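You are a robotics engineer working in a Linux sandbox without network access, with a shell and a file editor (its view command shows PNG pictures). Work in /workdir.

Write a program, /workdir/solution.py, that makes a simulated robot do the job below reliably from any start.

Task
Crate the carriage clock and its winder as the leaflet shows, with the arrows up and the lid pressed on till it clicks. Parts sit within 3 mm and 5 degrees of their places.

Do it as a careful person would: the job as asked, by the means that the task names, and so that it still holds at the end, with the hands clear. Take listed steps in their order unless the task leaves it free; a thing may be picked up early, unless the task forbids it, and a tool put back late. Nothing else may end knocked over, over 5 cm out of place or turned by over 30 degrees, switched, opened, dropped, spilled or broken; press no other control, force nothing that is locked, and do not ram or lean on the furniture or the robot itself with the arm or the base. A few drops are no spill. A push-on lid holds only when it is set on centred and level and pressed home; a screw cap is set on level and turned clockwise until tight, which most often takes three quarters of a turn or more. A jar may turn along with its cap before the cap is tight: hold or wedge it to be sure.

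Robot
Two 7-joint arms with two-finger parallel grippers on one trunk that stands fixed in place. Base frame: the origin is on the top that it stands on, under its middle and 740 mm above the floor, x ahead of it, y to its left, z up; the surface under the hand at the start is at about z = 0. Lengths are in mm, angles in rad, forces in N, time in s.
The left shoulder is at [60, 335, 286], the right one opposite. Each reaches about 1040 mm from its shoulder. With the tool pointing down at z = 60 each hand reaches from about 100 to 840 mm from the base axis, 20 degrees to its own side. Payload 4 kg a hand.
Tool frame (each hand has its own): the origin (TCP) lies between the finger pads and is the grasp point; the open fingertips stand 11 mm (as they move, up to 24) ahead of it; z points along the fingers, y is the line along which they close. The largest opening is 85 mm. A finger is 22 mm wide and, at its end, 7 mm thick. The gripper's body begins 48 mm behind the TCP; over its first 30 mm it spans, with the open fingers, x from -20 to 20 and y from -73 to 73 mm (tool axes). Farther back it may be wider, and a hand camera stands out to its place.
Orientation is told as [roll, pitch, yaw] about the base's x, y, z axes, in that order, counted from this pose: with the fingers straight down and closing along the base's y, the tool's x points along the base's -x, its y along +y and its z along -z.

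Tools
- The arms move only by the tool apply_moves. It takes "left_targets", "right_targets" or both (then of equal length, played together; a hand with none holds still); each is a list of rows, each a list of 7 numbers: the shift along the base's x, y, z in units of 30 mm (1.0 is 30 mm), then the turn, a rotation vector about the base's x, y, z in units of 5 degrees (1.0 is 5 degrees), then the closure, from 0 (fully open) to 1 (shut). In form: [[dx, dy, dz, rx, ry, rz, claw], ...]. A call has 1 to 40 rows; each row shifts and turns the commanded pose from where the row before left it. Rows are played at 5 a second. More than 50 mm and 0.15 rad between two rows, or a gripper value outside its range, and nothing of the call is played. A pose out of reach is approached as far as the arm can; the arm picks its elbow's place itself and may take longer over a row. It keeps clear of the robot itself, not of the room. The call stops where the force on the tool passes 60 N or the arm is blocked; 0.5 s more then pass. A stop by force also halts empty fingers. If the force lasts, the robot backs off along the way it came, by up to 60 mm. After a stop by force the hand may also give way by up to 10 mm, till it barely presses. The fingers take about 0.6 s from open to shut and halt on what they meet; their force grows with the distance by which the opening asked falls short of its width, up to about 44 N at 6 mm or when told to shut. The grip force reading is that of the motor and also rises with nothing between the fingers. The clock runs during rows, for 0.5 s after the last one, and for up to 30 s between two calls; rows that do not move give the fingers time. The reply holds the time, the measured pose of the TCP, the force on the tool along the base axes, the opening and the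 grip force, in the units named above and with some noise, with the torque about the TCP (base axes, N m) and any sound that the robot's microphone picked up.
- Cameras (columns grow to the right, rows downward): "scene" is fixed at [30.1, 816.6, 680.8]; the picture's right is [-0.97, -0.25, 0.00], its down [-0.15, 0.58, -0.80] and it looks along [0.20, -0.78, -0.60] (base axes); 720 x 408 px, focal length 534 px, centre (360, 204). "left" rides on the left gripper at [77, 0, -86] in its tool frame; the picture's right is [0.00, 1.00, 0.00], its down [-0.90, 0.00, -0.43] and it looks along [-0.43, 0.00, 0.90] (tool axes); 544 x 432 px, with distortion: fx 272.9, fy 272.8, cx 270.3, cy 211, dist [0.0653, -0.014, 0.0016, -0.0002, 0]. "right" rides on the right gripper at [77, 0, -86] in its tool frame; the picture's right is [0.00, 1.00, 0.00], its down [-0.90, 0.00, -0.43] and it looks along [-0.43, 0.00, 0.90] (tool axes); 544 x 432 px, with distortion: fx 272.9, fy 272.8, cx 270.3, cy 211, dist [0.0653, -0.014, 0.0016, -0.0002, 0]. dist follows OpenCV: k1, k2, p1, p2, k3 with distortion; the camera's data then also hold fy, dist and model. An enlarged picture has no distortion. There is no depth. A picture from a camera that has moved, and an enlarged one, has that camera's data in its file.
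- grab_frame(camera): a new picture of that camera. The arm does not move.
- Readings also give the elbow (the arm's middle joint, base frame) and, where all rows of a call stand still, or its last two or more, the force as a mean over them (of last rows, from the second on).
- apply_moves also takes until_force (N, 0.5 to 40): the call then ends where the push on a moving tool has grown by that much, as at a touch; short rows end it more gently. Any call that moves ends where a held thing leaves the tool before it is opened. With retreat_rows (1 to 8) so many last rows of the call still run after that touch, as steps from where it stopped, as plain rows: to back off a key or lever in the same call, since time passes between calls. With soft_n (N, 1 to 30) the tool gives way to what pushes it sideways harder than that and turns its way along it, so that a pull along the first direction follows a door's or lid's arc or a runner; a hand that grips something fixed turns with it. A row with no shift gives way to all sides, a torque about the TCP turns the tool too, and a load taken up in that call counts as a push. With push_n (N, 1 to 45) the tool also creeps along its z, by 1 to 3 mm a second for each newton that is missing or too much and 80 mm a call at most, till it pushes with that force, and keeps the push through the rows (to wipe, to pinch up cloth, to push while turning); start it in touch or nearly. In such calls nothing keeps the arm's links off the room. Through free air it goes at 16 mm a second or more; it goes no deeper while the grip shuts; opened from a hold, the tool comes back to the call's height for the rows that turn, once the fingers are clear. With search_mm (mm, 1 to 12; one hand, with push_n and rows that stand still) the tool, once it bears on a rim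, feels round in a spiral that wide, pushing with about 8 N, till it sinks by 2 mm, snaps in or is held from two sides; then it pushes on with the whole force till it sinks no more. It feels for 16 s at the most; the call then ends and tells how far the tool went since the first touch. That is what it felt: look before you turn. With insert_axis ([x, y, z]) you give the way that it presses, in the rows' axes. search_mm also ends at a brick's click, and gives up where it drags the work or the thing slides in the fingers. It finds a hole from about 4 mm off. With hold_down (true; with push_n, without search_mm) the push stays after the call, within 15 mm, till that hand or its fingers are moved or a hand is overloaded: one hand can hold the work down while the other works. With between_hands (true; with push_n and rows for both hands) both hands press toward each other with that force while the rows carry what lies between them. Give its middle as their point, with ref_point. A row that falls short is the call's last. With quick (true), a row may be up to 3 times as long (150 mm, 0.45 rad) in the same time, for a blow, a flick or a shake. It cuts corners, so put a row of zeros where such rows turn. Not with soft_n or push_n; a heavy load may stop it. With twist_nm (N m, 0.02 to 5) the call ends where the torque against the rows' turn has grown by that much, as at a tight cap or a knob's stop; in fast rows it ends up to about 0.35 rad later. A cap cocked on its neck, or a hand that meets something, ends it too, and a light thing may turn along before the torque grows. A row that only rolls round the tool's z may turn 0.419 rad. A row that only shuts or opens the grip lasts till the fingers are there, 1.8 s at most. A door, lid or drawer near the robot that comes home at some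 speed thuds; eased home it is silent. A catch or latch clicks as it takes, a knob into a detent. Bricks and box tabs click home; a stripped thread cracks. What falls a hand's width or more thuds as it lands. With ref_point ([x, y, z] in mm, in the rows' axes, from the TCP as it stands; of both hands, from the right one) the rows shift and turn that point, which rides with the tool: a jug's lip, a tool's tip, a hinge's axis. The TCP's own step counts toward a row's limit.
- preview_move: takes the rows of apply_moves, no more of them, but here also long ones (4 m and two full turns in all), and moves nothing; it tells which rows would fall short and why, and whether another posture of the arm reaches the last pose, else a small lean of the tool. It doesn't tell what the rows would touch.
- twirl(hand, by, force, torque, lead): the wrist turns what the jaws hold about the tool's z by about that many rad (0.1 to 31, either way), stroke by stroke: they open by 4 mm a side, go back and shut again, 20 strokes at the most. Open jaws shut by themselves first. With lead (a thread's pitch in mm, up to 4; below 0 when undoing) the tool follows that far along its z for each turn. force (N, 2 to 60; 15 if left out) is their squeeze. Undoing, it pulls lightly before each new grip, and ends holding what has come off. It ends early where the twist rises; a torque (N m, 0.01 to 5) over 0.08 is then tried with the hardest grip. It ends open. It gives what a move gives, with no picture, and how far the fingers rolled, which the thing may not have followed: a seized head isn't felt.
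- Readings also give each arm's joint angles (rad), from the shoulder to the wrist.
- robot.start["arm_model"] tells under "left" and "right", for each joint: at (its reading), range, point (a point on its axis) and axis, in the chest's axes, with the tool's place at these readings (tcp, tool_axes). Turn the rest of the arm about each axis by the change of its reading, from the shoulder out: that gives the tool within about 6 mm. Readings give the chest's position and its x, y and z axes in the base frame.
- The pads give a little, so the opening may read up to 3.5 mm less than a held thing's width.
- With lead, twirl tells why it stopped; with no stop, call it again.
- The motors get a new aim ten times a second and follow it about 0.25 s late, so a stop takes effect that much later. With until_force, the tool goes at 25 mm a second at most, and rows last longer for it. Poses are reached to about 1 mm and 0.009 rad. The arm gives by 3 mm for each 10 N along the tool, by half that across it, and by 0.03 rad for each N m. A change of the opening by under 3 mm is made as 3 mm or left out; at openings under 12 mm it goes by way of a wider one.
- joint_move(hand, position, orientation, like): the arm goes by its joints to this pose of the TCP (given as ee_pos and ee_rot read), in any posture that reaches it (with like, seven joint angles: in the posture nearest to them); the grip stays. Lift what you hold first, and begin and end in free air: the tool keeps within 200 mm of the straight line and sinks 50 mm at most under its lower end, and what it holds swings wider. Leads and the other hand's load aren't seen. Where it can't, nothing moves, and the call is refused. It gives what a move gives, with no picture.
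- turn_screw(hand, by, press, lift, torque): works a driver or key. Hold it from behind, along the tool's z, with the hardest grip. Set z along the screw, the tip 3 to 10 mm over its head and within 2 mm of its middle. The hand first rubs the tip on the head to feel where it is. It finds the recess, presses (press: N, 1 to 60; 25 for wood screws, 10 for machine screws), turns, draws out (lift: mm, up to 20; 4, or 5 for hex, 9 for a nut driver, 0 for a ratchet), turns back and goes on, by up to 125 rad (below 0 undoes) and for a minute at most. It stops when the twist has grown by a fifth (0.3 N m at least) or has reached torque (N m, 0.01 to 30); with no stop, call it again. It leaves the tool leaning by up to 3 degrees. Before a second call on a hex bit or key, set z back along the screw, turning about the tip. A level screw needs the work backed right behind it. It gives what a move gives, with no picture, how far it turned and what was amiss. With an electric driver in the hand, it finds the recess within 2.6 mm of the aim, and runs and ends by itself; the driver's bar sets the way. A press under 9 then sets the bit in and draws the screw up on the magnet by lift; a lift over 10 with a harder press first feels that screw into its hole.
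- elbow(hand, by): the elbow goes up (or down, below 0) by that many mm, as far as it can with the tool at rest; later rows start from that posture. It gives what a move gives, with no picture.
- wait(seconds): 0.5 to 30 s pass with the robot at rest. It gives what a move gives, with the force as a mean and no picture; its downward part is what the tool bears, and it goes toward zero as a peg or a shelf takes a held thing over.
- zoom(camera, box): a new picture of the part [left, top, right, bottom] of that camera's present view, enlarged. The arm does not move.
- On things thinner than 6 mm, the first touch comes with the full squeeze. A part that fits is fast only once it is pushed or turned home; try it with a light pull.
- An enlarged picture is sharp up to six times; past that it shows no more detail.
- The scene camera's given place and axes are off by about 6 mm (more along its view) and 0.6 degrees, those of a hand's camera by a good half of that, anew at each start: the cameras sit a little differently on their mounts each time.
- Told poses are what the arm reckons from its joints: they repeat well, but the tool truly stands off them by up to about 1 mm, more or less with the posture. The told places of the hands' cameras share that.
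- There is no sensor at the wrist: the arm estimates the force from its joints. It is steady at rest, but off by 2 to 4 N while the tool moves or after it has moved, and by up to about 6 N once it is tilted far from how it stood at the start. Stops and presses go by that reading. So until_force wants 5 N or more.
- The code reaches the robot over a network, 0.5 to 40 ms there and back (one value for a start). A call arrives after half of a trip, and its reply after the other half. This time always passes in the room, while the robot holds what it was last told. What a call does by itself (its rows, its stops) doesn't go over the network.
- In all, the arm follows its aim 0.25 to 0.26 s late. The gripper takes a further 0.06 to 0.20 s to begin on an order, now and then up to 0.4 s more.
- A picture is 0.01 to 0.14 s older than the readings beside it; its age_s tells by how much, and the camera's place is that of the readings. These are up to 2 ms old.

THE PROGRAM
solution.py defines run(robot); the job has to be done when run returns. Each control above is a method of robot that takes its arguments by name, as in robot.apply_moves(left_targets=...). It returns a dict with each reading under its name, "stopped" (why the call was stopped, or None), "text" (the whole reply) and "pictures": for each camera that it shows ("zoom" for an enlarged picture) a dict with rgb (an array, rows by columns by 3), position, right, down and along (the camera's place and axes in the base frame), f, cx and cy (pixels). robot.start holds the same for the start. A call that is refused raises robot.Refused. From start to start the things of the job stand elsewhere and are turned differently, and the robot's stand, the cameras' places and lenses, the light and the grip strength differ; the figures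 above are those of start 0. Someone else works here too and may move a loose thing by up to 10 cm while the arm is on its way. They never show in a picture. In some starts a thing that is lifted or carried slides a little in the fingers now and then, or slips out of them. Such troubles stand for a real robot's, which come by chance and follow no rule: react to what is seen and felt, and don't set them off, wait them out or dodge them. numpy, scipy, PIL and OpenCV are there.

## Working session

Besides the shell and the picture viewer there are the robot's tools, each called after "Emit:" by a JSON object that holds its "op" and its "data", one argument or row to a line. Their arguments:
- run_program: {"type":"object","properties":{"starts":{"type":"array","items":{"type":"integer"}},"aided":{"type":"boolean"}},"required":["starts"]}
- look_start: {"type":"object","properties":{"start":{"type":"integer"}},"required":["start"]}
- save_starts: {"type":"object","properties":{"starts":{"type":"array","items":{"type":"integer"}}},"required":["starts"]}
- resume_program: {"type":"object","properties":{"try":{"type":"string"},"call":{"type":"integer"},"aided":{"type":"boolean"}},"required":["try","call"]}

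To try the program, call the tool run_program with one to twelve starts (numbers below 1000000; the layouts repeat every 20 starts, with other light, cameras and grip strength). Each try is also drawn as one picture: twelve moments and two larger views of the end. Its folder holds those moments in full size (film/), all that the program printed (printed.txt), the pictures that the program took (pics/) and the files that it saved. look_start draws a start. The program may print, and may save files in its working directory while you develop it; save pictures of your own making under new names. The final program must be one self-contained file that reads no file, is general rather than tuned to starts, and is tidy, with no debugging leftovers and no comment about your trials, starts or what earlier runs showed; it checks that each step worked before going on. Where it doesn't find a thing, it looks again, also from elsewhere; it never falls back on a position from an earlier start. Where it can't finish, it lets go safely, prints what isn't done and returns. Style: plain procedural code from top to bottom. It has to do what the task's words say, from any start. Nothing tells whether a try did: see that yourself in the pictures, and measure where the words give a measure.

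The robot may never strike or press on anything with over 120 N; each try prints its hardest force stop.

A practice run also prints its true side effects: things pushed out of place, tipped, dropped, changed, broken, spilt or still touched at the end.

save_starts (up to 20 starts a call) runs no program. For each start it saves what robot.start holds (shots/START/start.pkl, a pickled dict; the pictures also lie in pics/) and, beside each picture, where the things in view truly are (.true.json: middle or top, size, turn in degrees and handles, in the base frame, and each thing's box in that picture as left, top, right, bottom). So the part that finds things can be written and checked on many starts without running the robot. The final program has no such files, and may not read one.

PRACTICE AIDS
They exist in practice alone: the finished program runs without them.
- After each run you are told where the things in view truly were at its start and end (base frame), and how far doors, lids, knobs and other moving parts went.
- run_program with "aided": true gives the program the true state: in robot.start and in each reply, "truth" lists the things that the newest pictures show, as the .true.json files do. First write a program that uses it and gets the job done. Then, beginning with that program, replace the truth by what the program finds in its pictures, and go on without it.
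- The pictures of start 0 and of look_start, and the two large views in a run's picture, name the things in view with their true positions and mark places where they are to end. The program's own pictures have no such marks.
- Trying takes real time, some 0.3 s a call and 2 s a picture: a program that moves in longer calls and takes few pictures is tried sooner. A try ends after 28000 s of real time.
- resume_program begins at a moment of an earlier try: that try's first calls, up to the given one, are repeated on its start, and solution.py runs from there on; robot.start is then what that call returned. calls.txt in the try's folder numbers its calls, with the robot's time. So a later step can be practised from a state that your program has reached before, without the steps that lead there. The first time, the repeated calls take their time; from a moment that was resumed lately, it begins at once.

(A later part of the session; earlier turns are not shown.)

```bash
cd /workdir; ls dev; wc -l dev/*.py; cat dev/a_head.py dev/b_geom.py dev/c_parts.py
```

```text
a_head.py
b_geom.py
c_parts.py
d_arm.py
e_edges.py
ef_find.py
f_look.py
g_plan.py
h_work.py
lg
lib0.py
mk.sh
mont.py
ortho.py
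survey.pkl
vs
x_exp.py
x_exp2.py
x_log.py
x_res.py
x_util.py
y_fake.py
y_off.py
   16 dev/a_head.py
   97 dev/b_geom.py
  167 dev/c_parts.py
  261 dev/d_arm.py
  121 dev/e_edges.py
   96 dev/ef_find.py
  189 dev/f_look.py
   84 dev/g_plan.py
  199 dev/h_work.py
   67 dev/lib0.py
    9 dev/mont.py
   20 dev/ortho.py
   17 dev/x_exp.py
   34 dev/x_exp2.py
   59 dev/x_log.py
    9 dev/x_res.py
   10 dev/x_util.py
   17 dev/y_fake.py
   52 dev/y_off.py
 1524 total
"""Crates a carriage clock and its winder: bed, winder, clock, cap, posts, panels, lid.

Poses are 4 x 4 matrices in the robot's base frame, lengths are in mm. A part's own frame lies at
the middle of its bounding box, x along its long side, z up. The crate's frame lies on the bench
under the middle of the crate base, x to the robot's right, y away from the robot.
"""
import functools
import itertools

import cv2
import numpy as np
from scipy.sparse.csgraph import dijkstra
from scipy.spatial.transform import Rotation

X, Y, Z = np.eye(3)
SIDES = (-1, 1)


# ---------------------------------------------------------------- poses and boxes

def pose(place=(0, 0, 0), axes=np.eye(3)):
    matrix = np.eye(4)
    matrix[:3, :3], matrix[:3, 3] = axes, place
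    return matrix


def turn(vector):
    return Rotation.from_rotvec(vector).as_matrix()


def spin(degrees, axis=Z):
    return pose(axes=turn(np.radians(degrees) * axis))


def inverse(frame):
    return pose(-frame[:3, :3].T @ frame[:3, 3], frame[:3, :3].T)


def carry(frame, points):
    return np.asarray(points, float) @ frame[:3, :3].T + frame[:3, 3]


def unit(vectors):
    return vectors / (np.linalg.norm(vectors, axis=-1, keepdims=True) + 1e-12)


def difference(start, end):
    """The shift and the rotation vector that lead from one pose to another."""
    return end[:3, 3] - start[:3, 3], Rotation.from_matrix(end[:3, :3] @ start[:3, :3].T).as_rotvec()


def apart(one, other):
    """How far two poses differ, in mm and in degrees."""
    shift, rotation = difference(one, other)
    return np.linalg.norm(shift), np.degrees(np.linalg.norm(rotation))


def tilt_of(frame):
    return np.degrees(np.arccos(np.clip(frame[2, 2], -1, 1)))


def yaw_of(frame):
    return np.degrees(np.arctan2(frame[1, 0], frame[0, 0]))


def box(middle, size):
    return (*middle, *(np.array(size) / 2))


def span(x, y, z):
    return box([np.mean(x), np.mean(y), np.mean(z)], [np.ptp(x), np.ptp(y), np.ptp(z)])


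def placed(frame, boxes):
    """Boxes given in a frame, as rows of middle, half sizes and axes in the base frame."""
    boxes = np.array(boxes, float).reshape(-1, 6)
    return np.hstack([carry(frame, boxes[:, :3]), boxes[:, 3:], np.tile(frame[:3, :3].ravel(), (len(boxes), 1))])


NOTHING = np.zeros((0, 15))


def moved(frames, boxes):
    """Placed boxes carried by each of several frames."""
    result = np.empty((len(frames), *boxes.shape))
    result[..., :3] = boxes[:, :3] @ frames[:, :3, :3].transpose(0, 2, 1) + frames[:, None, :3, 3]
    result[..., 3:6] = boxes[:, 3:6]
    result[..., 6:] = (frames[:, None, :3, :3] @ boxes[:, 6:].reshape(-1, 3, 3)).reshape(len(frames), len(boxes), 9)
    return result


def distances(points, boxes):
    """From each point to each box."""
    axes = boxes[:, 6:].reshape(-1, 3, 3).transpose(2, 1, 0)
    return np.sqrt(sum(np.maximum(np.abs(points @ axes[k] - (boxes[:, :3].T * axes[k]).sum(0)) - boxes[:, 3 + k], 0) ** 2
                       for k in range(3)))


def clearance(frames, boxes, obstacles, enough=25):
    """For each frame, the least gap between the boxes that it carries and the obstacles."""
    mine = moved(frames, boxes).reshape(-1, 15)
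    near, other = np.nonzero(distances(mine[:, :3], obstacles)
                             < np.linalg.norm(mine[:, 3:6], axis=1)[:, None] + enough)
    a, b = mine[near], obstacles[other]
    axes_a, axes_b = (v[:, 6:].reshape(-1, 3, 3).transpose(0, 2, 1) for v in (a, b))
    lines = unit(np.concatenate([axes_a, axes_b, np.cross(axes_a[:, :, None], axes_b[:, None]).reshape(-1, 9, 3)], 1))
    gaps = (np.abs(lines @ (b[:, :3] - a[:, :3])[..., None])
            - np.abs(lines @ axes_a.transpose(0, 2, 1)) @ a[:, 3:6, None]
            - np.abs(lines @ axes_b.transpose(0, 2, 1)) @ b[:, 3:6, None])[..., 0]
    gaps[np.linalg.norm(lines, axis=2) < 0.99] = -np.inf
    least = np.full(len(frames), float(enough))
    np.minimum.at(least, near // len(boxes), gaps.max(1))
    return least


# ---------------------------------------------------------------- the parts and the room

MAT, DECK, RIM = 14, 54, 149        # heights of the board's mat, the base's deck and the posts' tops
SOCKETS = [(72 * a, 43 * b) for b in (1, -1) for a in (1, -1)]


def rounded(radius, boxes):
    return [(*entry, radius) for entry in boxes]


def slotted(x, y, z, floor, holes):
    """A block with square-cornered holes, given by their x and y ranges, that reach down to a floor."""
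    xs, ys = (sorted({*limits, *(v for hole in holes for v in hole[k])}) for k, limits in enumerate((x, y)))
    cells = itertools.product(itertools.pairwise(xs), itertools.pairwise(ys))
    return [span(x, y, (z[0], floor))] + [
        span(u, v, (floor, z[1])) for u, v in cells
        if not any(a[0] < np.mean(u) < a[1] and b[0] < np.mean(v) < b[1] for a, b in holes)]


def within(points, boxes):
    return (np.abs(points[:, None] - boxes[:, :3]) < boxes[:, 3:6]).all(2).any(1)


def outline(solids, spacing):
    """Points on the outer edges of a union of rounded boxes, as rows of place, two face normals and radius."""
    solids, rows = np.array(solids, float), []
    for solid, k, a, b in itertools.product(solids, range(3), SIDES, SIDES):
        along, one, two = np.roll(np.eye(3), -k, 0) * [[1], [a], [b]]
        length = solid[3 + k] - solid[6] - 0.5
        count = max(round(2 * length / spacing), 6) if length > 1 else 0
        for share in (np.arange(count) + 0.5) / count * 2 - 1:
            rows.append([*(solid[:3] + (one + two) * solid[3:6] + along * length * share), *one, *two, solid[6]])
    rows = np.array(rows)
    buried = [within(rows[:, :3] + 0.1 * (a * rows[:, 3:6] + b * rows[:, 6:9]), solids) for a, b in ((1, 1), (1, -1), (-1, 1))]
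    return rows[~np.any(buried, axis=0)]


def rim(corners, normal, spacing):
    """Edge points like those of outline round a flat, convex face."""
    rows, corners = [], np.array(corners, float)
    for start, end in zip(corners, np.roll(corners, 1, 0)):
        outward = unit(np.cross(end - start, normal))
        outward *= np.sign(outward @ (start - corners.mean(0)))
        count = max(round(np.linalg.norm(end - start) / spacing), 1)
        rows += [[*(start + (end - start) * (k + 0.5) / count), *normal, *outward, 0.3] for k in range(count)]
    return np.array(rows)


# ranges of log(red / green), of log(blue / green) and of the brightness over that of the surroundings
WOOD, BRASS = ((0.12, 0.7), (-1.05, -0.22), (0, 99)), ((-0.05, 0.8), (-9, -0.62), (0, 99))
WHITE, BLUE = ((-0.15, 0.27), (-0.38, 0.2), (1.45, 99)), ((-9, -0.18), (0.03, 9), (0, 99))
GREY = ((-0.2, 0.27), (-0.38, 0.25), (0, 99))
UPRIGHT, LEANING, LYING = [pose()], [spin(18, X), spin(18, Y)], [spin(90, X), spin(90, Y)]
HALF_TURNS = [pose(), spin(180)]

HANDLE = rounded(1.3, [span((-12, 12), (10.6, 13.4), (33, 35.8))]
                 + [span((a * 16.6, a * 19.4), (-3, 8), (33, 35.8)) for a in SIDES])
PLATES = rounded(1.9, [span((-30.7, 30.7), (-19.8, 19.8), z) for z in ((-36, -26.7), (27.4, 33.4))])
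CASE = rounded(0, [span((-28.5, 28.5), (-16.3, 16.3), (-33, 30))])
PILLARS = rounded(3, [box((27.45 * a, 16.3 * b, 0), (6, 6, 60)) for a in SIDES for b in SIDES])
PANES = np.vstack([rim([s * ahead + t * aside + z * Z for t, z in ((-1, -26.7), (1, -26.7), (1, 27.4), (-1, 27.4))], s * unit(ahead), 2.4)
                   for ahead, aside in ((16.3 * Y, 24.7 * X), (28.5 * X, 13.8 * Y)) for s in SIDES]) * ([1] * 6 + [-1] * 3 + [0])
BOW = [(x * s, z) for s in SIDES for x, z in [(4, 5), (12, 11), (12, 22), (9, 25)][::s]]
SHAFT = rounded(3.5, [span((-3.5, 3.5), (-3.5, 3.5), (-28, 8))])
BED = slotted((-59, 59), (-29, 29), (-15, 15), -5, [((-32, 32), (-21, 21))])
POST = [box((0, 0, 0), (8, 8, 119))] + [box((6.55 * a, 6.55 * b, 0), (6.7, 6.7, 119)) for a in SIDES for b in SIDES]


def model(size, solids, **more):
    return {'size': size, 'solids': solids, 'edges': outline(solids, max(size) / 30), 'hull': [box((0, 0, 0), size)], **more}


def block(size, radius, **more):
    return model(size, rounded(radius, [box((0, 0, 0), size)]), **more)


# size: the bounding box; solids: rounded boxes for the cameras; hull: boxes to keep clear of;
# rests: the ways it may lie; alike: the turns that leave it as good as before;
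# twins: the turns that only its mark tells apart; holds: closing axis, width and point for the pads;
# depth: how far it goes into its place
KINDS = {
    'base': model((184, 126, 40), rounded(0.6, slotted(
        (-92, 92), (-63, 63), (-12, 20), -4, [((x - 10.4, x + 10.4), (y - 10.4, y + 10.4)) for x, y in SOCKETS])),
        tint=WOOD, rests=UPRIGHT),
    'leaflet': block((420, 2, 297), 0.6, tint=GREY),
    'bed': model((118, 58, 30), rounded(0.6, BED), hull=BED,
                 tint=WHITE, rests=UPRIGHT, alike=UPRIGHT, twins=HALF_TURNS, depth=6, soft=True,
                 mark=model((9, 9, 1), rounded(0.1, [span((42.5, 51.5), (-4.5, 4.5), (14.9, 15.1))])),
                 holds=[(Y, 58, (x, 0, 5)) for x in (0, -15, 15, -30, 30, -45, 45)] + [(X, 27, (45.5 * s, 0, 9)) for s in SIDES]),
    'winder': model((24, 7, 50), rounded(0, [span((-11.5, 11.5), (-2, 2), (11, 22)), span((-2.4, 2.4), (-2.4, 2.4), (-25, 5))]),
                    edges=np.vstack([outline(SHAFT, 1.5)] + [rim([(x, 2 * s, z) for x, z in BOW], s * Y, 1.5) for s in SIDES]
                                    + [rim([(3.5 * np.cos(a), 3.5 * np.sin(a), -25) for a in np.arange(0, 6.2, 0.3)], -Z, 1)]),
                    hull=[span((-12, 12), (-2, 2), (5, 25)), span((-3.5, 3.5), (-3.5, 3.5), (-25, 5))],
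                    tint=BRASS, rests=LYING[:1], alike=HALF_TURNS, depth=20,
                    holds=[(X, 24, (0, 0, z)) for z in (20, 23)]),
    'clock': model((62, 40, 72), PLATES + CASE, edges=np.vstack([outline(PLATES + CASE + PILLARS, 2.4), PANES]),
                   plain=model((62, 40, 72), rounded(1.7, [span((-31, 31), (-20, 20), (-36, 33))])),
                   tint=BRASS, rests=UPRIGHT + LEANING + LYING, alike=UPRIGHT, depth=20, mark=model((40, 20, 3), HANDLE),
                   twins=[pose((0, 0, -1.5)) @ spin(90 * k, Y) @ half @ pose((0, 0, 1.5)) for k in range(4) for half in HALF_TURNS],
                   holds=[(Y, 40, (x, 0, z)) for x in (0, -14, 14) for z in (22, 30)]
                   + [(X, 62, (0, y, z)) for z in (24, 12, 0) for y in (0, -8, 8)] + [(Z, 72, (x, 0, 0)) for x in (0, -14, 14)]),
    'cap': block((84, 58, 23), 0.6, tint=BLUE, rests=UPRIGHT + LEANING, alike=HALF_TURNS, depth=12, soft=True,
                 holds=[(Y, 58, (x, 0, z)) for z in (3, 9) for x in (0, -18, 18)]),
    'post': model((20, 20, 119), rounded(0.4, POST), hull=POST, tint=WHITE, rests=LYING[:1], alike=[spin(90 * k) for k in range(4)],
                  depth=24, holds=[(axis, 20, (0, 0, z)) for axis in (X, Y) for z in (42, 25)]),
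    'long panel': block((134, 5, 94), 0.5, tint=WOOD, rests=LYING[:1], alike=HALF_TURNS, depth=95, short=15,
                        holds=[(Y, 5, (0, 0, 44))]),
    'short panel': block((76, 5, 94), 0.5, tint=WOOD, rests=LYING[:1], alike=HALF_TURNS, depth=95,
                         holds=[(Y, 5, (0, 0, 34))]),
    'lid': model((176, 118, 34), rounded(0.6, [span((-88, 88), (-59, 59), (-9, -1)), span((-55, 55), (-10, 10), (-1, 17))]),
                 hull=[span((-88, 88), (-59, 59), (-17, -1)), span((-55, 55), (-10, 10), (-1, 17))],
                 tint=WOOD, rests=UPRIGHT, alike=HALF_TURNS, depth=8,
                 holds=[(Y, 20, (x, 0, z)) for x in (0, -15, 15) for z in (12, 16)]),
}

# name: kind, its place in the finished crate, the parts that it goes into, and where the job board
# keeps it (None: it lies loose)
PARTS = {
    'base': ('base', pose((0, 0, DECK - 20)), [], None),
    'foam bed': ('bed', pose((0, 0, DECK + 15)), ['base'], None),
    'winder': ('winder', pose((47, 0, 89)), ['foam bed'], pose((-345, -85, 43))),
    'clock': ('clock', pose((0, 0, 100)), ['foam bed'], None),
    'foam cap': ('cap', pose((0, 0, 135.5)), ['clock'], None),
    **{f'post {i + 1}': ('post', pose((*SOCKETS[i], RIM - 59.5)), ['base'], pose((-170 - 65 * i, 100, 77.5))) for i in range(4)},
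    'far panel': ('long panel', pose((0, 43, DECK + 47)), ['post 1', 'post 2'], pose((210, 60, MAT + 47))),
    'near panel': ('long panel', pose((0, -43, DECK + 47)), ['post 3', 'post 4'], pose((210, 115, MAT + 47))),
    'left panel': ('short panel', pose((-72, 0, DECK + 47)) @ spin(90), ['post 2', 'post 4'], pose((355, 60, MAT + 47))),
    'right panel': ('short panel', pose((72, 0, DECK + 47)) @ spin(90), ['post 1', 'post 3'], pose((355, 115, MAT + 47))),
    'lid': ('lid', pose((0, 0, RIM + 9)), ['base'], None),
}

BOARD = span((-440, 440), (-155, 155), (0, MAT))
FIXTURES = ([span((s * 62, s * 101), (t * 33, t * 72), (MAT, 30)) for s in SIDES for t in SIDES]
            + [box((-170 - 65 * i, 100, 22), (34, 34, 16)) for i in range(4)] + [box((-345, -85, 22), (22, 22, 16))]
            + [box((x + s * reach, y, 20), (16, 20, 12)) for x, reach in ((210, 45), (355, 19)) for y in (60, 115)
               for s in SIDES])
ROOM = ([span((-900, 900), (60, 420), (654, 1200)), span((-900, 900), (64, 105), (642, 654))]       # shelf
        + [span((x - 14, x + 14), (105, 420), (615, 654)) for x in (-775, -262, 262, 775)]          # brackets
        + [span((-900, 900), (400, 500), (0, 1200)), span((820, 900), (-900, 500), (0, 1200)),      # walls
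           span((-790, -560), (-150, 90), (0, 55)), span((495, 740), (-120, 50), (0, 110))])        # cloths
LEAFLET = pose((0, 250, 132.5)) @ spin(-27, X)      # about where its sheet leans
BENCH = placed(pose(), [span((-1500, 1500), (-1500, 1500), (-50, 0))])
ROBOT = placed(pose(), [box((60, 330 * s, 170), (96, 96, 340)) for s in SIDES]
               + [box((0, 0, 50), (90, 90, 100)), span((-90, 65), (-32, 32), (70, 130)), span((-110, 35), (-25, 25), (130, 420))])

state = {}      # 'crate': its pose; 'parts': the poses of the parts found; 'left', 'right': the hands


def shape_of(name):
    return KINDS[PARTS[name][0]]


def things(without=()):
    """The robot's trunk and the things on the bench that have been found, as placed boxes."""
    found = [ROBOT] + [placed(frame, shape_of(name)['hull']) for name, frame in state['parts'].items() if name not in without]
    return np.vstack(found if state['crate'] is None else found + [placed(state['crate'], FIXTURES), state['leaflet']])


def obstacles(without=(), floor=True):
    """All that the arms have to keep clear of."""
    if state['crate'] is None:
        room = placed(pose(), [span((345, 900), (-1200, 1200), (642, 1200)), span((90, 700), (-1200, 1200), (0, 150))])
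    else:
        room = placed(state['crate'], ROOM + [BOARD] * floor)
    return np.vstack([things(without), room] + [BENCH] * floor)
```

```bash
cd /workdir; cat dev/d_arm.py dev/g_plan.py
```

```text
# ---------------------------------------------------------------- the arms

HANDS = {'left': 1, 'right': -1}
DOWN = np.diag([-1.0, 1.0, -1.0])   # the tool's axes at roll, pitch and yaw of zero
UPPER_ARM, FOREARM, WRIST = 420.8, 314.3, 309.5
STROKE = 85


def fingertip(opening):
    """How far the fingertips stand ahead of the TCP."""
    return np.sqrt(57.15 ** 2 - (opening / 2 - 5) ** 2) - 32.1


def gripper(opening):
    """The hand as boxes in the tool frame."""
    tip, half = fingertip(opening), opening / 2
    boxes = [span((-20, 20), (-40, 40), (-78, -48)), span((-39, 39), (-42, 42), (-170, -78)),
             span((-58, -28), (-16, 16), (-115, -73)), span((60, 103), (-16, 16), (-119, -75)),
             span((30, 86), (-46, 46), (-168, -132))]
    for s in SIDES:
        boxes += [span((-11, 11), (s * half, s * (half + 7.5)), (tip - 6, tip)),
                  span((-11, 11), (s * half, s * (half + 15)), (tip - 39, tip - 6)),
                  span((-18, 18), (s * half, s * (half + 36)), (tip - 66, tip - 39)),
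                  span((-18, 18), (s * 30, s * max(half + 35, 66)), (tip - 106, tip - 60))]
    return placed(pose(), boxes)


def posture(hand, tools):
    """The joint angles that reach tool poses with the elbow up, and their least margin to a joint's end (rad)."""
    side = HANDS[hand]
    reach = tools[:, :3, 3] - WRIST * tools[:, :3, 2] - (60, 330 * side, 286)
    length = np.linalg.norm(reach, axis=1)
    heading = np.arctan2(reach[:, 1], reach[:, 0])
    bend = np.arccos(np.clip((length ** 2 - UPPER_ARM ** 2 - FOREARM ** 2) / (2 * UPPER_ARM * FOREARM), -1, 1))
    lean = np.arccos(reach[:, 2] / length) - np.arctan2(FOREARM * np.sin(bend), UPPER_ARM + FOREARM * np.cos(bend))
    local = Rotation.from_euler('ZY', np.c_[heading, lean + bend]).inv().as_matrix() @ tools[:, :3, :3]
    swing = np.arctan2(local[:, 1, 2], local[:, 0, 2])
    nod = np.arccos(np.clip(local[:, 2, 2], -1, 1))
    roll = np.arctan2(-local[:, 2, 1], local[:, 2, 0])
    margin = np.min([2 - np.abs(heading), 3 * (2.53 - bend), bend - 0.25, 1.9 - np.abs(swing), 2.04 - nod, nod - 0.05,
                     3.05 - np.abs(roll)], axis=0)
    return np.c_[-side * heading, lean, 0 * lean, bend, side * swing, nod, side * roll], margin


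def forward(hand, joints):
    """The tool poses for joint angles, and points along the arm from the shoulder to the hand."""
    side = HANDS[hand]
    angles = joints * (-side, 1, side, 1, side, 1, side) + (0, 0, 0, 0, 0, 0, np.pi)
    upper = Rotation.from_euler('ZYZ', angles[:, :3]).as_matrix()
    fore = upper @ Rotation.from_euler('YZ', angles[:, 3:5]).as_matrix()
    shoulder = np.tile((60.0, 330 * side, 286), (len(joints), 1))
    elbow = shoulder + UPPER_ARM * upper[:, :, 2]
    wrist = elbow + FOREARM * fore[:, :, 2]
    tools = np.tile(np.eye(4), (len(joints), 1, 1))
    tools[:, :3, :3] = fore @ Rotation.from_euler('YZ', angles[:, 5:]).as_matrix()
    tools[:, :3, 3] = wrist + WRIST * tools[:, :3, 2]
    points = [np.linspace(shoulder, elbow, 7)[3:], np.linspace(elbow, wrist, 7)[1:],
              np.linspace(wrist, wrist + 140 * tools[:, :3, 2], 4)[1:]]
    return tools, np.concatenate(points).transpose(1, 0, 2)


def arm_gaps(points, boxes):
    """For each posture, the gap between the arm's links and the boxes."""
    return distances(points, boxes).min((1, 2)) - 48


def arm_fits(hand, tools, boxes):
    """For each tool pose, whether the arm reaches it with its links clear of the boxes."""
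    joints, margin = posture(hand, tools)
    return (margin > 0.15) & (arm_gaps(forward(hand, joints)[1], boxes) > 8)


def other(hand):
    return 'left' if hand == 'right' else 'right'


def arm_boxes(hand):
    """An arm as it stands, for the other one to keep clear of."""
    points = forward(hand, state[hand]['joints'][None])[1][0]
    return np.vstack([placed(pose(), [box(point, (110, 110, 110)) for point in points]),
                      moved(state[hand]['at'][None], hand_boxes(hand))[0]])


def hand_boxes(hand):
    """The hand with what it holds, in the tool frame."""
    arm = state[hand]
    boxes = gripper(arm['opening'])
    if arm['load']:
        boxes = np.vstack([boxes, placed(arm['grip'], shape_of(arm['load'])['hull'])])
    return boxes


def note(reply):
    """Keeps the readings of a reply."""
    for hand in HANDS:
        arm, axes = state[hand], Rotation.from_euler('xyz', reply[hand + '_ee_rot']).as_matrix() @ DOWN
        arm.update(at=pose(reply[hand + '_ee_pos'], axes), opening=reply[hand + '_opening'],
                   force=np.array(reply[hand + '_contact_force']), joints=np.array(reply[hand + '_joint angles']))
        if arm['load']:
            state['parts'][arm['load']] = arm['at'] @ arm['grip']
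    return reply


def play(robot, hand, steps, **options):
    """Plays steps, each a shift and a rotation vector, with the fingers as they were last set."""
    rows = [[*(shift / 30).tolist(), *(np.degrees(rotation) / 5).tolist(), state[hand]['closure']] for shift, rotation in steps]
    return note(robot.apply_moves(**{hand + '_targets': rows}, **options))


def shift_hand(robot, hand, target, step=25, **options):
    """A straight move by what a hand lacks to a pose, in rows of at most step mm."""
    shift, rotation = difference(state[hand]['at'], target)
    count = min(int(max(np.linalg.norm(shift) / step, np.linalg.norm(rotation) / 0.1)) + 1, 40)
    return play(robot, hand, [(shift / count, rotation / count)] * count, **options)


def steer(robot, hand, target, tip=(0, 0, 0)):
    """Brings a hand to a pose, and a point that it carries closely so.

    The joints ignore very small orders, so each correction ends with a short way down.
    """
    if max(apart(state[hand]['at'], target)) > 5:
        shift_hand(robot, hand, target, step=10)
    for gain in (1, 0.8, 0.6, 0.6):
        shift, rotation = difference(state[hand]['at'], target)
        miss = carry(target, tip) - carry(state[hand]['at'], tip)
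        if np.linalg.norm(miss * (1, 1, 0.3)) < 0.3 and np.linalg.norm(rotation) < 0.005:
            break
        play(robot, hand, [(gain * shift + 4 * Z, gain * rotation.clip(-0.08, 0.08)), (0 * Z, 0 * Z), (-4 * Z, 0 * Z)])


def set_fingers(robot, hand, opening):
    closure = float(np.clip(1 - opening / STROKE, 0, 1))
    if closure != state[hand]['closure']:
        state[hand]['closure'] = closure
        play(robot, hand, [(0 * Z, 0 * Z)])


def raised(frames, height):
    return pose((0, 0, height)) @ frames


def backed(tools, length):
    return tools @ pose((0, 0, -length))


def sweep(hand, start, end):
    """Tool poses and arm points along a move by the joints; None if the robot would take another way."""
    count = int(np.abs(end - start).max() / 0.03) + 2
    tools, points = forward(hand, np.linspace(start, end, count))
    places = tools[:, :3, 3]
    along = unit(places[-1] - places[0])
    astray = (places - places[0]) - np.outer(np.clip((places - places[0]) @ along, 0, None), along)
    if np.linalg.norm(astray, axis=1).max() > 160 or places[:, 2].min() < min(places[0, 2], places[-1, 2]) - 35:
        return None
    return tools, points


def route(hand, end, world, margin):
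    """Poses by way of which the joints take a hand to the end, clear of the world; None if none are found."""
    arm, boxes, chance = state[hand], hand_boxes(hand), np.random.default_rng(0)
    ends = np.array([arm['at'], end])
    mixed = arm['joints'] + chance.uniform(-0.4, 1.4, (160, 1)).clip(0, 1) * (posture(hand, ends)[0][1] - arm['joints'])
    mixed[::3, 6] += chance.normal(0, 0.7, len(mixed[::3]))
    stops = forward(hand, mixed)[0]
    stops[::4, :3, :3] = turn(-0.3 * Y) @ stops[::4, :3, :3]
    stops[:, :3, 3] += chance.normal((-25, 0, 50), 55, (len(stops), 3))
    stops = np.concatenate([ends, *(raised(ends, height) for height in (30, 60, 100, 150)), stops])
    joints, spare = posture(hand, stops)
    joints[0], spare[0] = arm['joints'], 1
    tight = np.array([clearance(ends, boxes, world), arm_gaps(forward(hand, joints[:2])[1], world)]) - 1.5

    def clear(tools, points):
        away = np.linalg.norm(tools[:, None, :3, 3] - ends[:, :3, 3], axis=2)
        needed = np.min(tight[:, None] + np.maximum(away - 10, 0) / 15, axis=2).clip(None, margin)
        return (clearance(tools, boxes, world) >= needed[0]) & (arm_gaps(points, world) >= needed[1])

    usable = (spare > 0.05) & clear(stops, forward(hand, joints)[1])
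    costs = np.where(usable & usable[:, None], np.abs(joints - joints[:, None]).max(2) + 0.4, np.inf)
    checked = set()
    while len(checked) < 500:
        lengths, previous = dijkstra(costs, indices=1, return_predecessors=True)
        if np.isinf(lengths[0]):
            break
        path = [0]
        while path[-1] != 1:
            path.append(previous[path[-1]])
        for a, b in itertools.pairwise(path):
            if (a, b) not in checked:
                checked.add((a, b))
                leg = sweep(hand, joints[a], joints[b])
                if leg is None or not clear(*leg).all():
                    costs[a, b] = costs[b, a] = np.inf
                    break
        else:
            return stops[path[1:]]
    return None


def surroundings(hand):
    return np.vstack([obstacles([state[hand]['load']]), arm_boxes(other(hand))])


def travel(robot, hand, target):
    """Takes a hand to a pose through free air. Returns whether it got there with what it holds."""
    arm = state[hand]
    if max(apart(arm['at'], target)) < 2:
        return True
    for margin in (15, 7):
        corners = route(hand, target, surroundings(hand), margin)
        if corners is not None:
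            break
    else:
        return False
    for corner in corners:
        try:
            reply = note(robot.joint_move(
                hand=hand, position=corner[:3, 3].tolist(), like=posture(hand, corner[None])[0][0].tolist(),
                orientation=Rotation.from_matrix(corner[:3, :3] @ DOWN).as_euler('xyz').tolist()))
        except robot.Refused:
            return False
        if reply['stopped']:
            return False
    return True


def upright(place, yaw, pitch=0):
    """A tool pose with the fingers down."""
    return pose(place, (spin(yaw) @ spin(pitch, Y))[:3, :3] @ DOWN)


def feasible(hand, tools, gap):
    """Those of some tool poses at which hand and arm stand free, with the joint travel to each."""
    world = obstacles([state[hand]['load']])
    tools = tools[arm_fits(hand, tools, world)]
    tools = tools[clearance(tools, hand_boxes(hand), world) > gap] if len(tools) else tools
    return tools, np.abs(posture(hand, tools)[0] - state[hand]['joints']).max(1) if len(tools) else np.zeros(0)


def park(robot, hand):
    """Swings an arm out to its own side, as far as the room allows."""
    roll = np.clip(state[hand]['joints'][6], -2.7, 2.7)
    tools = forward(hand, np.array([(-heading, 0, 0, 1.95, 0, 1.19, roll) for heading in (1.2, 0.9, 0.6, 0.3, 0)]))[0]
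    return any(travel(robot, hand, tool) for tool in feasible(hand, tools, 20)[0])


def take_turn(robot, hand):
    """Gets the other arm out of a hand's way."""
    if state['busy'] != hand and park(robot, other(hand)):
        state['busy'] = hand


def draw_back(robot):
    """Brings both hands out from under the shelf, low enough to pass below its edge."""
    for hand, arm in ((hand, state[hand]) for hand in HANDS):
        place = arm['at'][:3, 3]
        if place[0] > 290:
            for x in (place[0], 270):
                shift_hand(robot, hand, pose((x, place[1], 225), arm['at'][:3, :3]), step=35)


# ---------------------------------------------------------------- choosing a grasp

@functools.cache
def grasps(kind, askew):
    """Ways to hold a part, grouped by width: the tool's poses in the part's frame and what each costs."""
    shape, groups, found = KINDS[kind], {}, []
    for rank, (axis, width, point) in enumerate(shape['holds']):
        for angle, flip in itertools.product(range(-180, 180, 15), SIDES):
            ahead = turn(np.radians(angle) * axis) @ np.cross(axis, Y if axis[0] else X)
            tool = pose(point - ahead * (fingertip(width) - 10), np.c_[np.cross(flip * axis, ahead), flip * axis, ahead])
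            groups.setdefault(width, []).append((tool, 0.15 * rank))
    for width, group in groups.items():
        tools, costs = (np.array(column) for column in zip(*group))
        clear = clearance(tools, gripper(width + 4), placed(pose(), shape['hull'])) > 1
        found.append((width, tools[clear] @ spin(askew, X), costs[clear]))
    return found


def slant(tools):
    return np.degrees(np.arccos(np.clip(-tools[..., 2, 2], -1, 1)))


def choices(name, start, goals, steepest=55, askew=0):
    """Ways to take a part from a pose to one of some goals, best first, as (hand, grasp, width, opening, goal)."""
    world, around, found = obstacles([name]), obstacles([name], floor=False), []
    goals, depth, short = np.reshape(goals, (-1, 4, 4)), shape_of(name)['depth'], shape_of(name).get('short', 0)
    for (width, tools, costs), hand in itertools.product(grasps(PARTS[name][0], askew), HANDS):
        keep = (slant(start @ tools) < 58) & (slant(goals[:, None] @ tools) < steepest).any(0)
        for back, up in ((0, 0), (55, 0), (0, 45)):
            keep[keep] = arm_fits(hand, raised(backed(start @ tools[keep], back), up), world)
        keep[keep] = clearance(start @ tools[keep], gripper(width), world, 2) > 1
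        tools, costs, picks = tools[keep], costs[keep], start @ tools[keep]
        openings = np.minimum(width + np.array([22, 14, 8 + abs(askew) / 2]), STROKE)
        room = np.array([np.min([clearance(backed(picks, back), gripper(opening), around, 8) for back in (0, 25, 55)], axis=0)
                         for opening in openings])
        crowding = (8 - room) / 4 + [[0], [0.4], [0.7]] + 100 * (room < 2)
        joints, margin = posture(hand, picks)
        costs = costs + crowding.min(0) + slant(picks) / 25 + 3 * np.maximum(0.5 - margin, 0) + 0.5 * (hand != state['busy'])
        costs += 0.1 * np.abs(joints[:, 6] - state[hand]['joints'][6])

        puts = raised(goals[:, None] @ tools, short)
        keep = (costs < 100) & (slant(puts) < steepest)
        for back, up in ((0, 0), (45, 0), (0, depth - short + 25)):
            keep[keep] = arm_fits(hand, raised(backed(puts[keep], back), up), world)
        for back in (0, 20, 45):
            keep[keep] = clearance(backed(puts[keep], back), gripper(width + 8), world, 2) > 1
        (ends, margin), (goal, tool) = posture(hand, puts[keep]), np.nonzero(keep)
        totals = costs[tool] + slant(puts[keep]) / 10 + 3 * np.maximum(0.5 - margin, 0) + 0.1 * np.abs(ends - joints[tool]).max(1)
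        totals += 8 * np.maximum(puts[keep][:, 2, 0], 0) * (width < 30)       # the camera would look down on it end on
        found += [(total, hand, tools[t], width, openings[crowding[:, t].argmin()], goals[g]) for total, g, t in zip(totals, goal, tool)]
    return [entry[1:] for entry in sorted(found, key=lambda entry: entry[0])]


def free_spots(name, attitude):
    """Poses in which a part could be set down on the roomiest places of the mat."""
    places = carry(state['crate'], [(x, y, 60) for x in range(-380, 400, 20) for y in range(-100, 120, 20)])
    room = distances(places, things([name])).min(1) - np.linalg.norm(shape_of(name)['size'][:2]) / 2
    merit = np.where(room > 15, room.clip(0, 45) - 0.03 * np.linalg.norm(places - state['crate'][:3, 3], axis=1), -np.inf)
    spots = []
    while len(spots) < 24 and merit.max() > -np.inf:
        place = places[merit.argmax()]
        spots += [pose(place) @ spin(yaw) @ attitude for yaw in range(0, 360, 45)]
        merit[np.linalg.norm(places - place, axis=1) < 150] = -np.inf
    return resting(shape_of(name), np.reshape(spots, (-1, 4, 4)))


def plan(name):
    """The ways to put a part in its place and True; failing those, ways to a better starting point and False."""
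    shape, here = shape_of(name), state['parts'][name]
    stands = shape['rests'][0] is UPRIGHT[0]
    goals = state['crate'] @ PARTS[name][1] @ np.array(shape['alike'])
    standing = free_spots(name, pose()) if stands else []
    for askew in (0, 12, -12):
        found = choices(name, here, goals, 33 if stands else 55, askew)
        if found:
            return found, True
        found = choices(name, here, standing, askew=askew)
        if found:
            return found, False
    axis = np.argmax(np.abs(here[2, :3]))
    level = pose(axes=Rotation.align_vectors([Z], [np.eye(3)[axis] * np.sign(here[2, axis])])[0].as_matrix())
    return choices(name, here, [spot for spot in free_spots(name, level) if choices(name, spot, standing)]), False
```

```bash
cd /workdir; cat dev/h_work.py
```

```text
# ---------------------------------------------------------------- taking and placing

PROBES = [(r * np.cos(a), r * np.sin(a), 0) for r, count in ((0.6, 4), (1.2, 8)) for a in np.arange(count) * 2 * np.pi / count]


def see_part(robot, hand, name):
    """Corrects the pose of a part that lies before a hand. Returns whether it is seen there."""
    return refit([look(robot, hand, corners_of(name, margin=20))], name, (2, 2, 1, 1, 1, 2.5))


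def see_load(robot, hand):
    """Measures how a part sits in the fingers. Returns whether it is seen there."""
    arm = state[hand]
    name, shape = arm['load'], shape_of(arm['load'])
    views = [look(robot, hand, corners_of(name, margin=10))]
    if shape['size'][1] < 6:        # of a board seen edge on, the lower corner shows only from close by
        ends = corners_of(name)[::2]
        views.append(look(robot, hand, ends[np.argsort(project(views[0], ends)[0][:, 1])[:2]]))
    if 'soft' in shape:
        squash = 1 - np.abs(arm['grip'][1, :3]).round() * (arm['width'] - arm['opening']) / shape['size']
        shape = model(shape['size'], np.array(shape['solids']) * (*squash, *squash, 1))
    seen = refit(views, name, (1.5, 0.7, 1.5, 1, 2, 1), arm['at'], shape)
    arm['grip'] = inverse(arm['at']) @ state['parts'][name]
    return seen


def see_site(robot, hand, name):
    """The crate's frame as the parts that a part goes into show it to this hand; None if they don't."""
    _, place, mates, _ = PARTS[name]
    shape = {key: np.array([(*carry(PARTS[mate][1], row[:3]), *row[3:]) for mate in mates for row in shape_of(mate)[key]])
             for key in ('solids', 'edges')}
    mouth = raised(state['crate'] @ place, shape_of(name)['depth'])
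    around = corners_of(name, mouth, 12)[::2] + 12 * Z
    views = [look(robot, hand, points) for points in (np.vstack([corners_of(mate) for mate in mates]), around[:2], around[2:])]
    frame, support, _ = fit(views, dict(shape, size=(60, 60, 60)), state['crate'], (2, 2, 0.7, 0.25, 0.25, 1),
                            things(mates), pose(around.mean(0)))
    return frame if support > 0.6 else None


def holding(hand):
    """Whether the fingers stand wider than they were told to, or hold foam, which gives way to them."""
    arm = state[hand]
    return 'soft' in shape_of(arm['load']) or arm['opening'] > STROKE * (1 - arm['closure']) + 0.8


def let_go(robot, hand):
    """Opens the fingers a little and draws them back."""
    arm = state[hand]
    arm['load'] = None
    set_fingers(robot, hand, min(arm['width'] + 8, STROKE))
    shift_hand(robot, hand, backed(arm['at'], 45), step=12)


def pick(robot, name, hand, grasp, width):
    """Takes a part that lies before the open fingers and lifts it. Returns whether it is held."""
    arm, tool = state[hand], state['parts'][name] @ grasp
    arm['width'] = width
    steer(robot, hand, backed(tool, 32))
    if (not see_part(robot, hand, name) or apart(tool, state['parts'][name] @ grasp)[0] > 3
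            or shift_hand(robot, hand, tool, step=4, until_force=12)['stopped']):
        shift_hand(robot, hand, backed(tool, 55))
        return False
    set_fingers(robot, hand, max(width - 10, 0))
    arm.update(load=name, grip=inverse(grasp))
    if holding(hand) and arm['opening'] < width + 4:
        stopped = shift_hand(robot, hand, raised(arm['at'], 45), step=8)['stopped']
        if not stopped and holding(hand) and see_load(robot, hand):
            return True
        if holding(hand):
            lower(robot, hand, (tool @ arm['grip'])[2, 3], 4, 8)
    let_go(robot, hand)
    return False


def lower(robot, hand, height, step, force):
    """Lowers what is held till its middle is at a height or it meets something."""
    arm = state[hand]
    shift_hand(robot, hand, raised(arm['at'], height - state['parts'][arm['load']][2, 3]), step=step, until_force=force)


def set_down(robot, hand, goal):
    """Carries what is held to a spot, sets it down there and lets go."""
    arm = state[hand]
    if holding(hand) and travel(robot, hand, raised(goal, 30) @ inverse(arm['grip'])) and see_load(robot, hand):
        steer(robot, hand, raised(goal, 24) @ inverse(arm['grip']))
    if holding(hand):
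        lower(robot, hand, goal[2, 3] + 6, 4, 8)
        lower(robot, hand, goal[2, 3] - 2, 1, 8)
    let_go(robot, hand)


def goes_in(robot, hand, goal):
    """Lowers what is held into its place in stages. Returns whether it went in without catching or tipping."""
    name = state[hand]['load']
    depth, short = shape_of(name)['depth'], shape_of(name).get('short', 0)
    for height, slack in ((depth - 6, 2), (depth - 12, 3.5)):
        if height >= 0:
            lower(robot, hand, goal[2, 3] + height, 1, 8)
            if not see_load(robot, hand) or (corners_of(name) - corners_of(name, goal))[::2, 2].max() > height + slack:
                return False
    if depth > 12:
        lower(robot, hand, goal[2, 3] + short, 3, 14)
    return state['parts'][name][2, 3] < goal[2, 3] + short + 4


def insert(robot, hand, place):
    """Lines what is held up with its place and lowers it in, feeling round if it catches. Returns whether it is in."""
    arm, name = state[hand], state[hand]['load']
    depth, foot = shape_of(name)['depth'], -Z * shape_of(name)['size'][2] / 2
    offset = bias = np.zeros(3)
    for probe in PROBES:
        if not holding(hand) or not see_load(robot, hand):
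            break
        goal = pose(offset) @ place
        steer(robot, hand, raised(goal, depth + 3) @ inverse(arm['grip']), carry(arm['grip'], foot))
        if goes_in(robot, hand, goal):
            return True
        lean = state['parts'][name][:3, 2] * (1, 1, 0)      # it tips away from an edge that it has caught on
        if np.linalg.norm(lean) * shape_of(name)['size'][0] > 2.5:
            offset = bias = bias + 0.6 * unit(lean)
        else:
            offset = bias + place[:3, :3] @ probe
        shift_hand(robot, hand, raised(arm['at'], goal[2, 3] + depth + 10 - state['parts'][name][2, 3]), step=8)
    return False


def in_place(name, site):
    """Whether a part sits where the leaflet wants it."""
    goals = site @ PARTS[name][1] @ np.array(shape_of(name)['alike'])
    return any(np.linalg.norm(corners_of(name, goal) - corners_of(name), axis=1).max() < 4
               and apart(goal, state['parts'][name])[1] < 4.5 for goal in goals)


def move_part(robot, name):
    """One attempt at taking a part to its place, or to a better starting point.

    Returns 'placed', 'again' (its pose is known), 'lost' (it has to be looked for) or 'stuck'.
    """
    options, final = plan(name)
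    shape, here = shape_of(name), state['parts'][name]
    for hand, grasp, width, opening, goal in options[:24:3]:
        take_turn(robot, hand)
        set_fingers(robot, hand, opening)
        hover = raised(goal, shape['depth'] + 16)
        site = see_site(robot, hand, name) if final and travel(robot, hand, hover @ grasp) else None
        if (site is not None or not final) and travel(robot, hand, backed(here @ grasp, 55)):
            break
    else:
        return 'stuck'
    if not see_part(robot, hand, name):
        return 'lost'
    if max(apart(here, state['parts'][name])) > 6:
        return 'again'
    here = state['parts'][name]
    if not pick(robot, name, hand, grasp, width):
        return 'lost'
    if not final:
        set_down(robot, hand, goal)
        return 'lost'
    if not (travel(robot, hand, hover @ inverse(state[hand]['grip'])) and insert(robot, hand, site @ inverse(state['crate']) @ goal)):
        set_down(robot, hand, here)
        return 'lost'
    let_go(robot, hand)
    state['parts'][name] = raised(state['parts'][name], -shape.get('short', 0))
    if not see_part(robot, hand, name):
        return 'lost'
    return 'placed' if in_place(name, site) else 'again'


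def install(robot, name):
    """Puts a part in its place. Returns whether it is there."""
    outcome = 'lost' if PARTS[name][3] is None else 'again'
    for _ in range(LIMIT):
        if outcome == 'lost' and not locate(robot, name, state['parts'].get(name, state['crate'])[:3, 3]):
            return False
        outcome = move_part(robot, name)
        if outcome in ('placed', 'stuck'):
            break
    return outcome == 'placed'


LIMIT = 3


def run(robot):
    begin(robot)
    draw_back(robot)
    for hand in HANDS:
        calibrate(robot, hand)
    if not find_crate(robot):
        print('Not done: the crate base was not found.')
        return
    find_leaflet(survey(robot, [name for name in PARTS if name not in state['parts']]))
    for name in list(PARTS)[1:]:
        if not install(robot, name):
            print('Not done:', name)
            return
```

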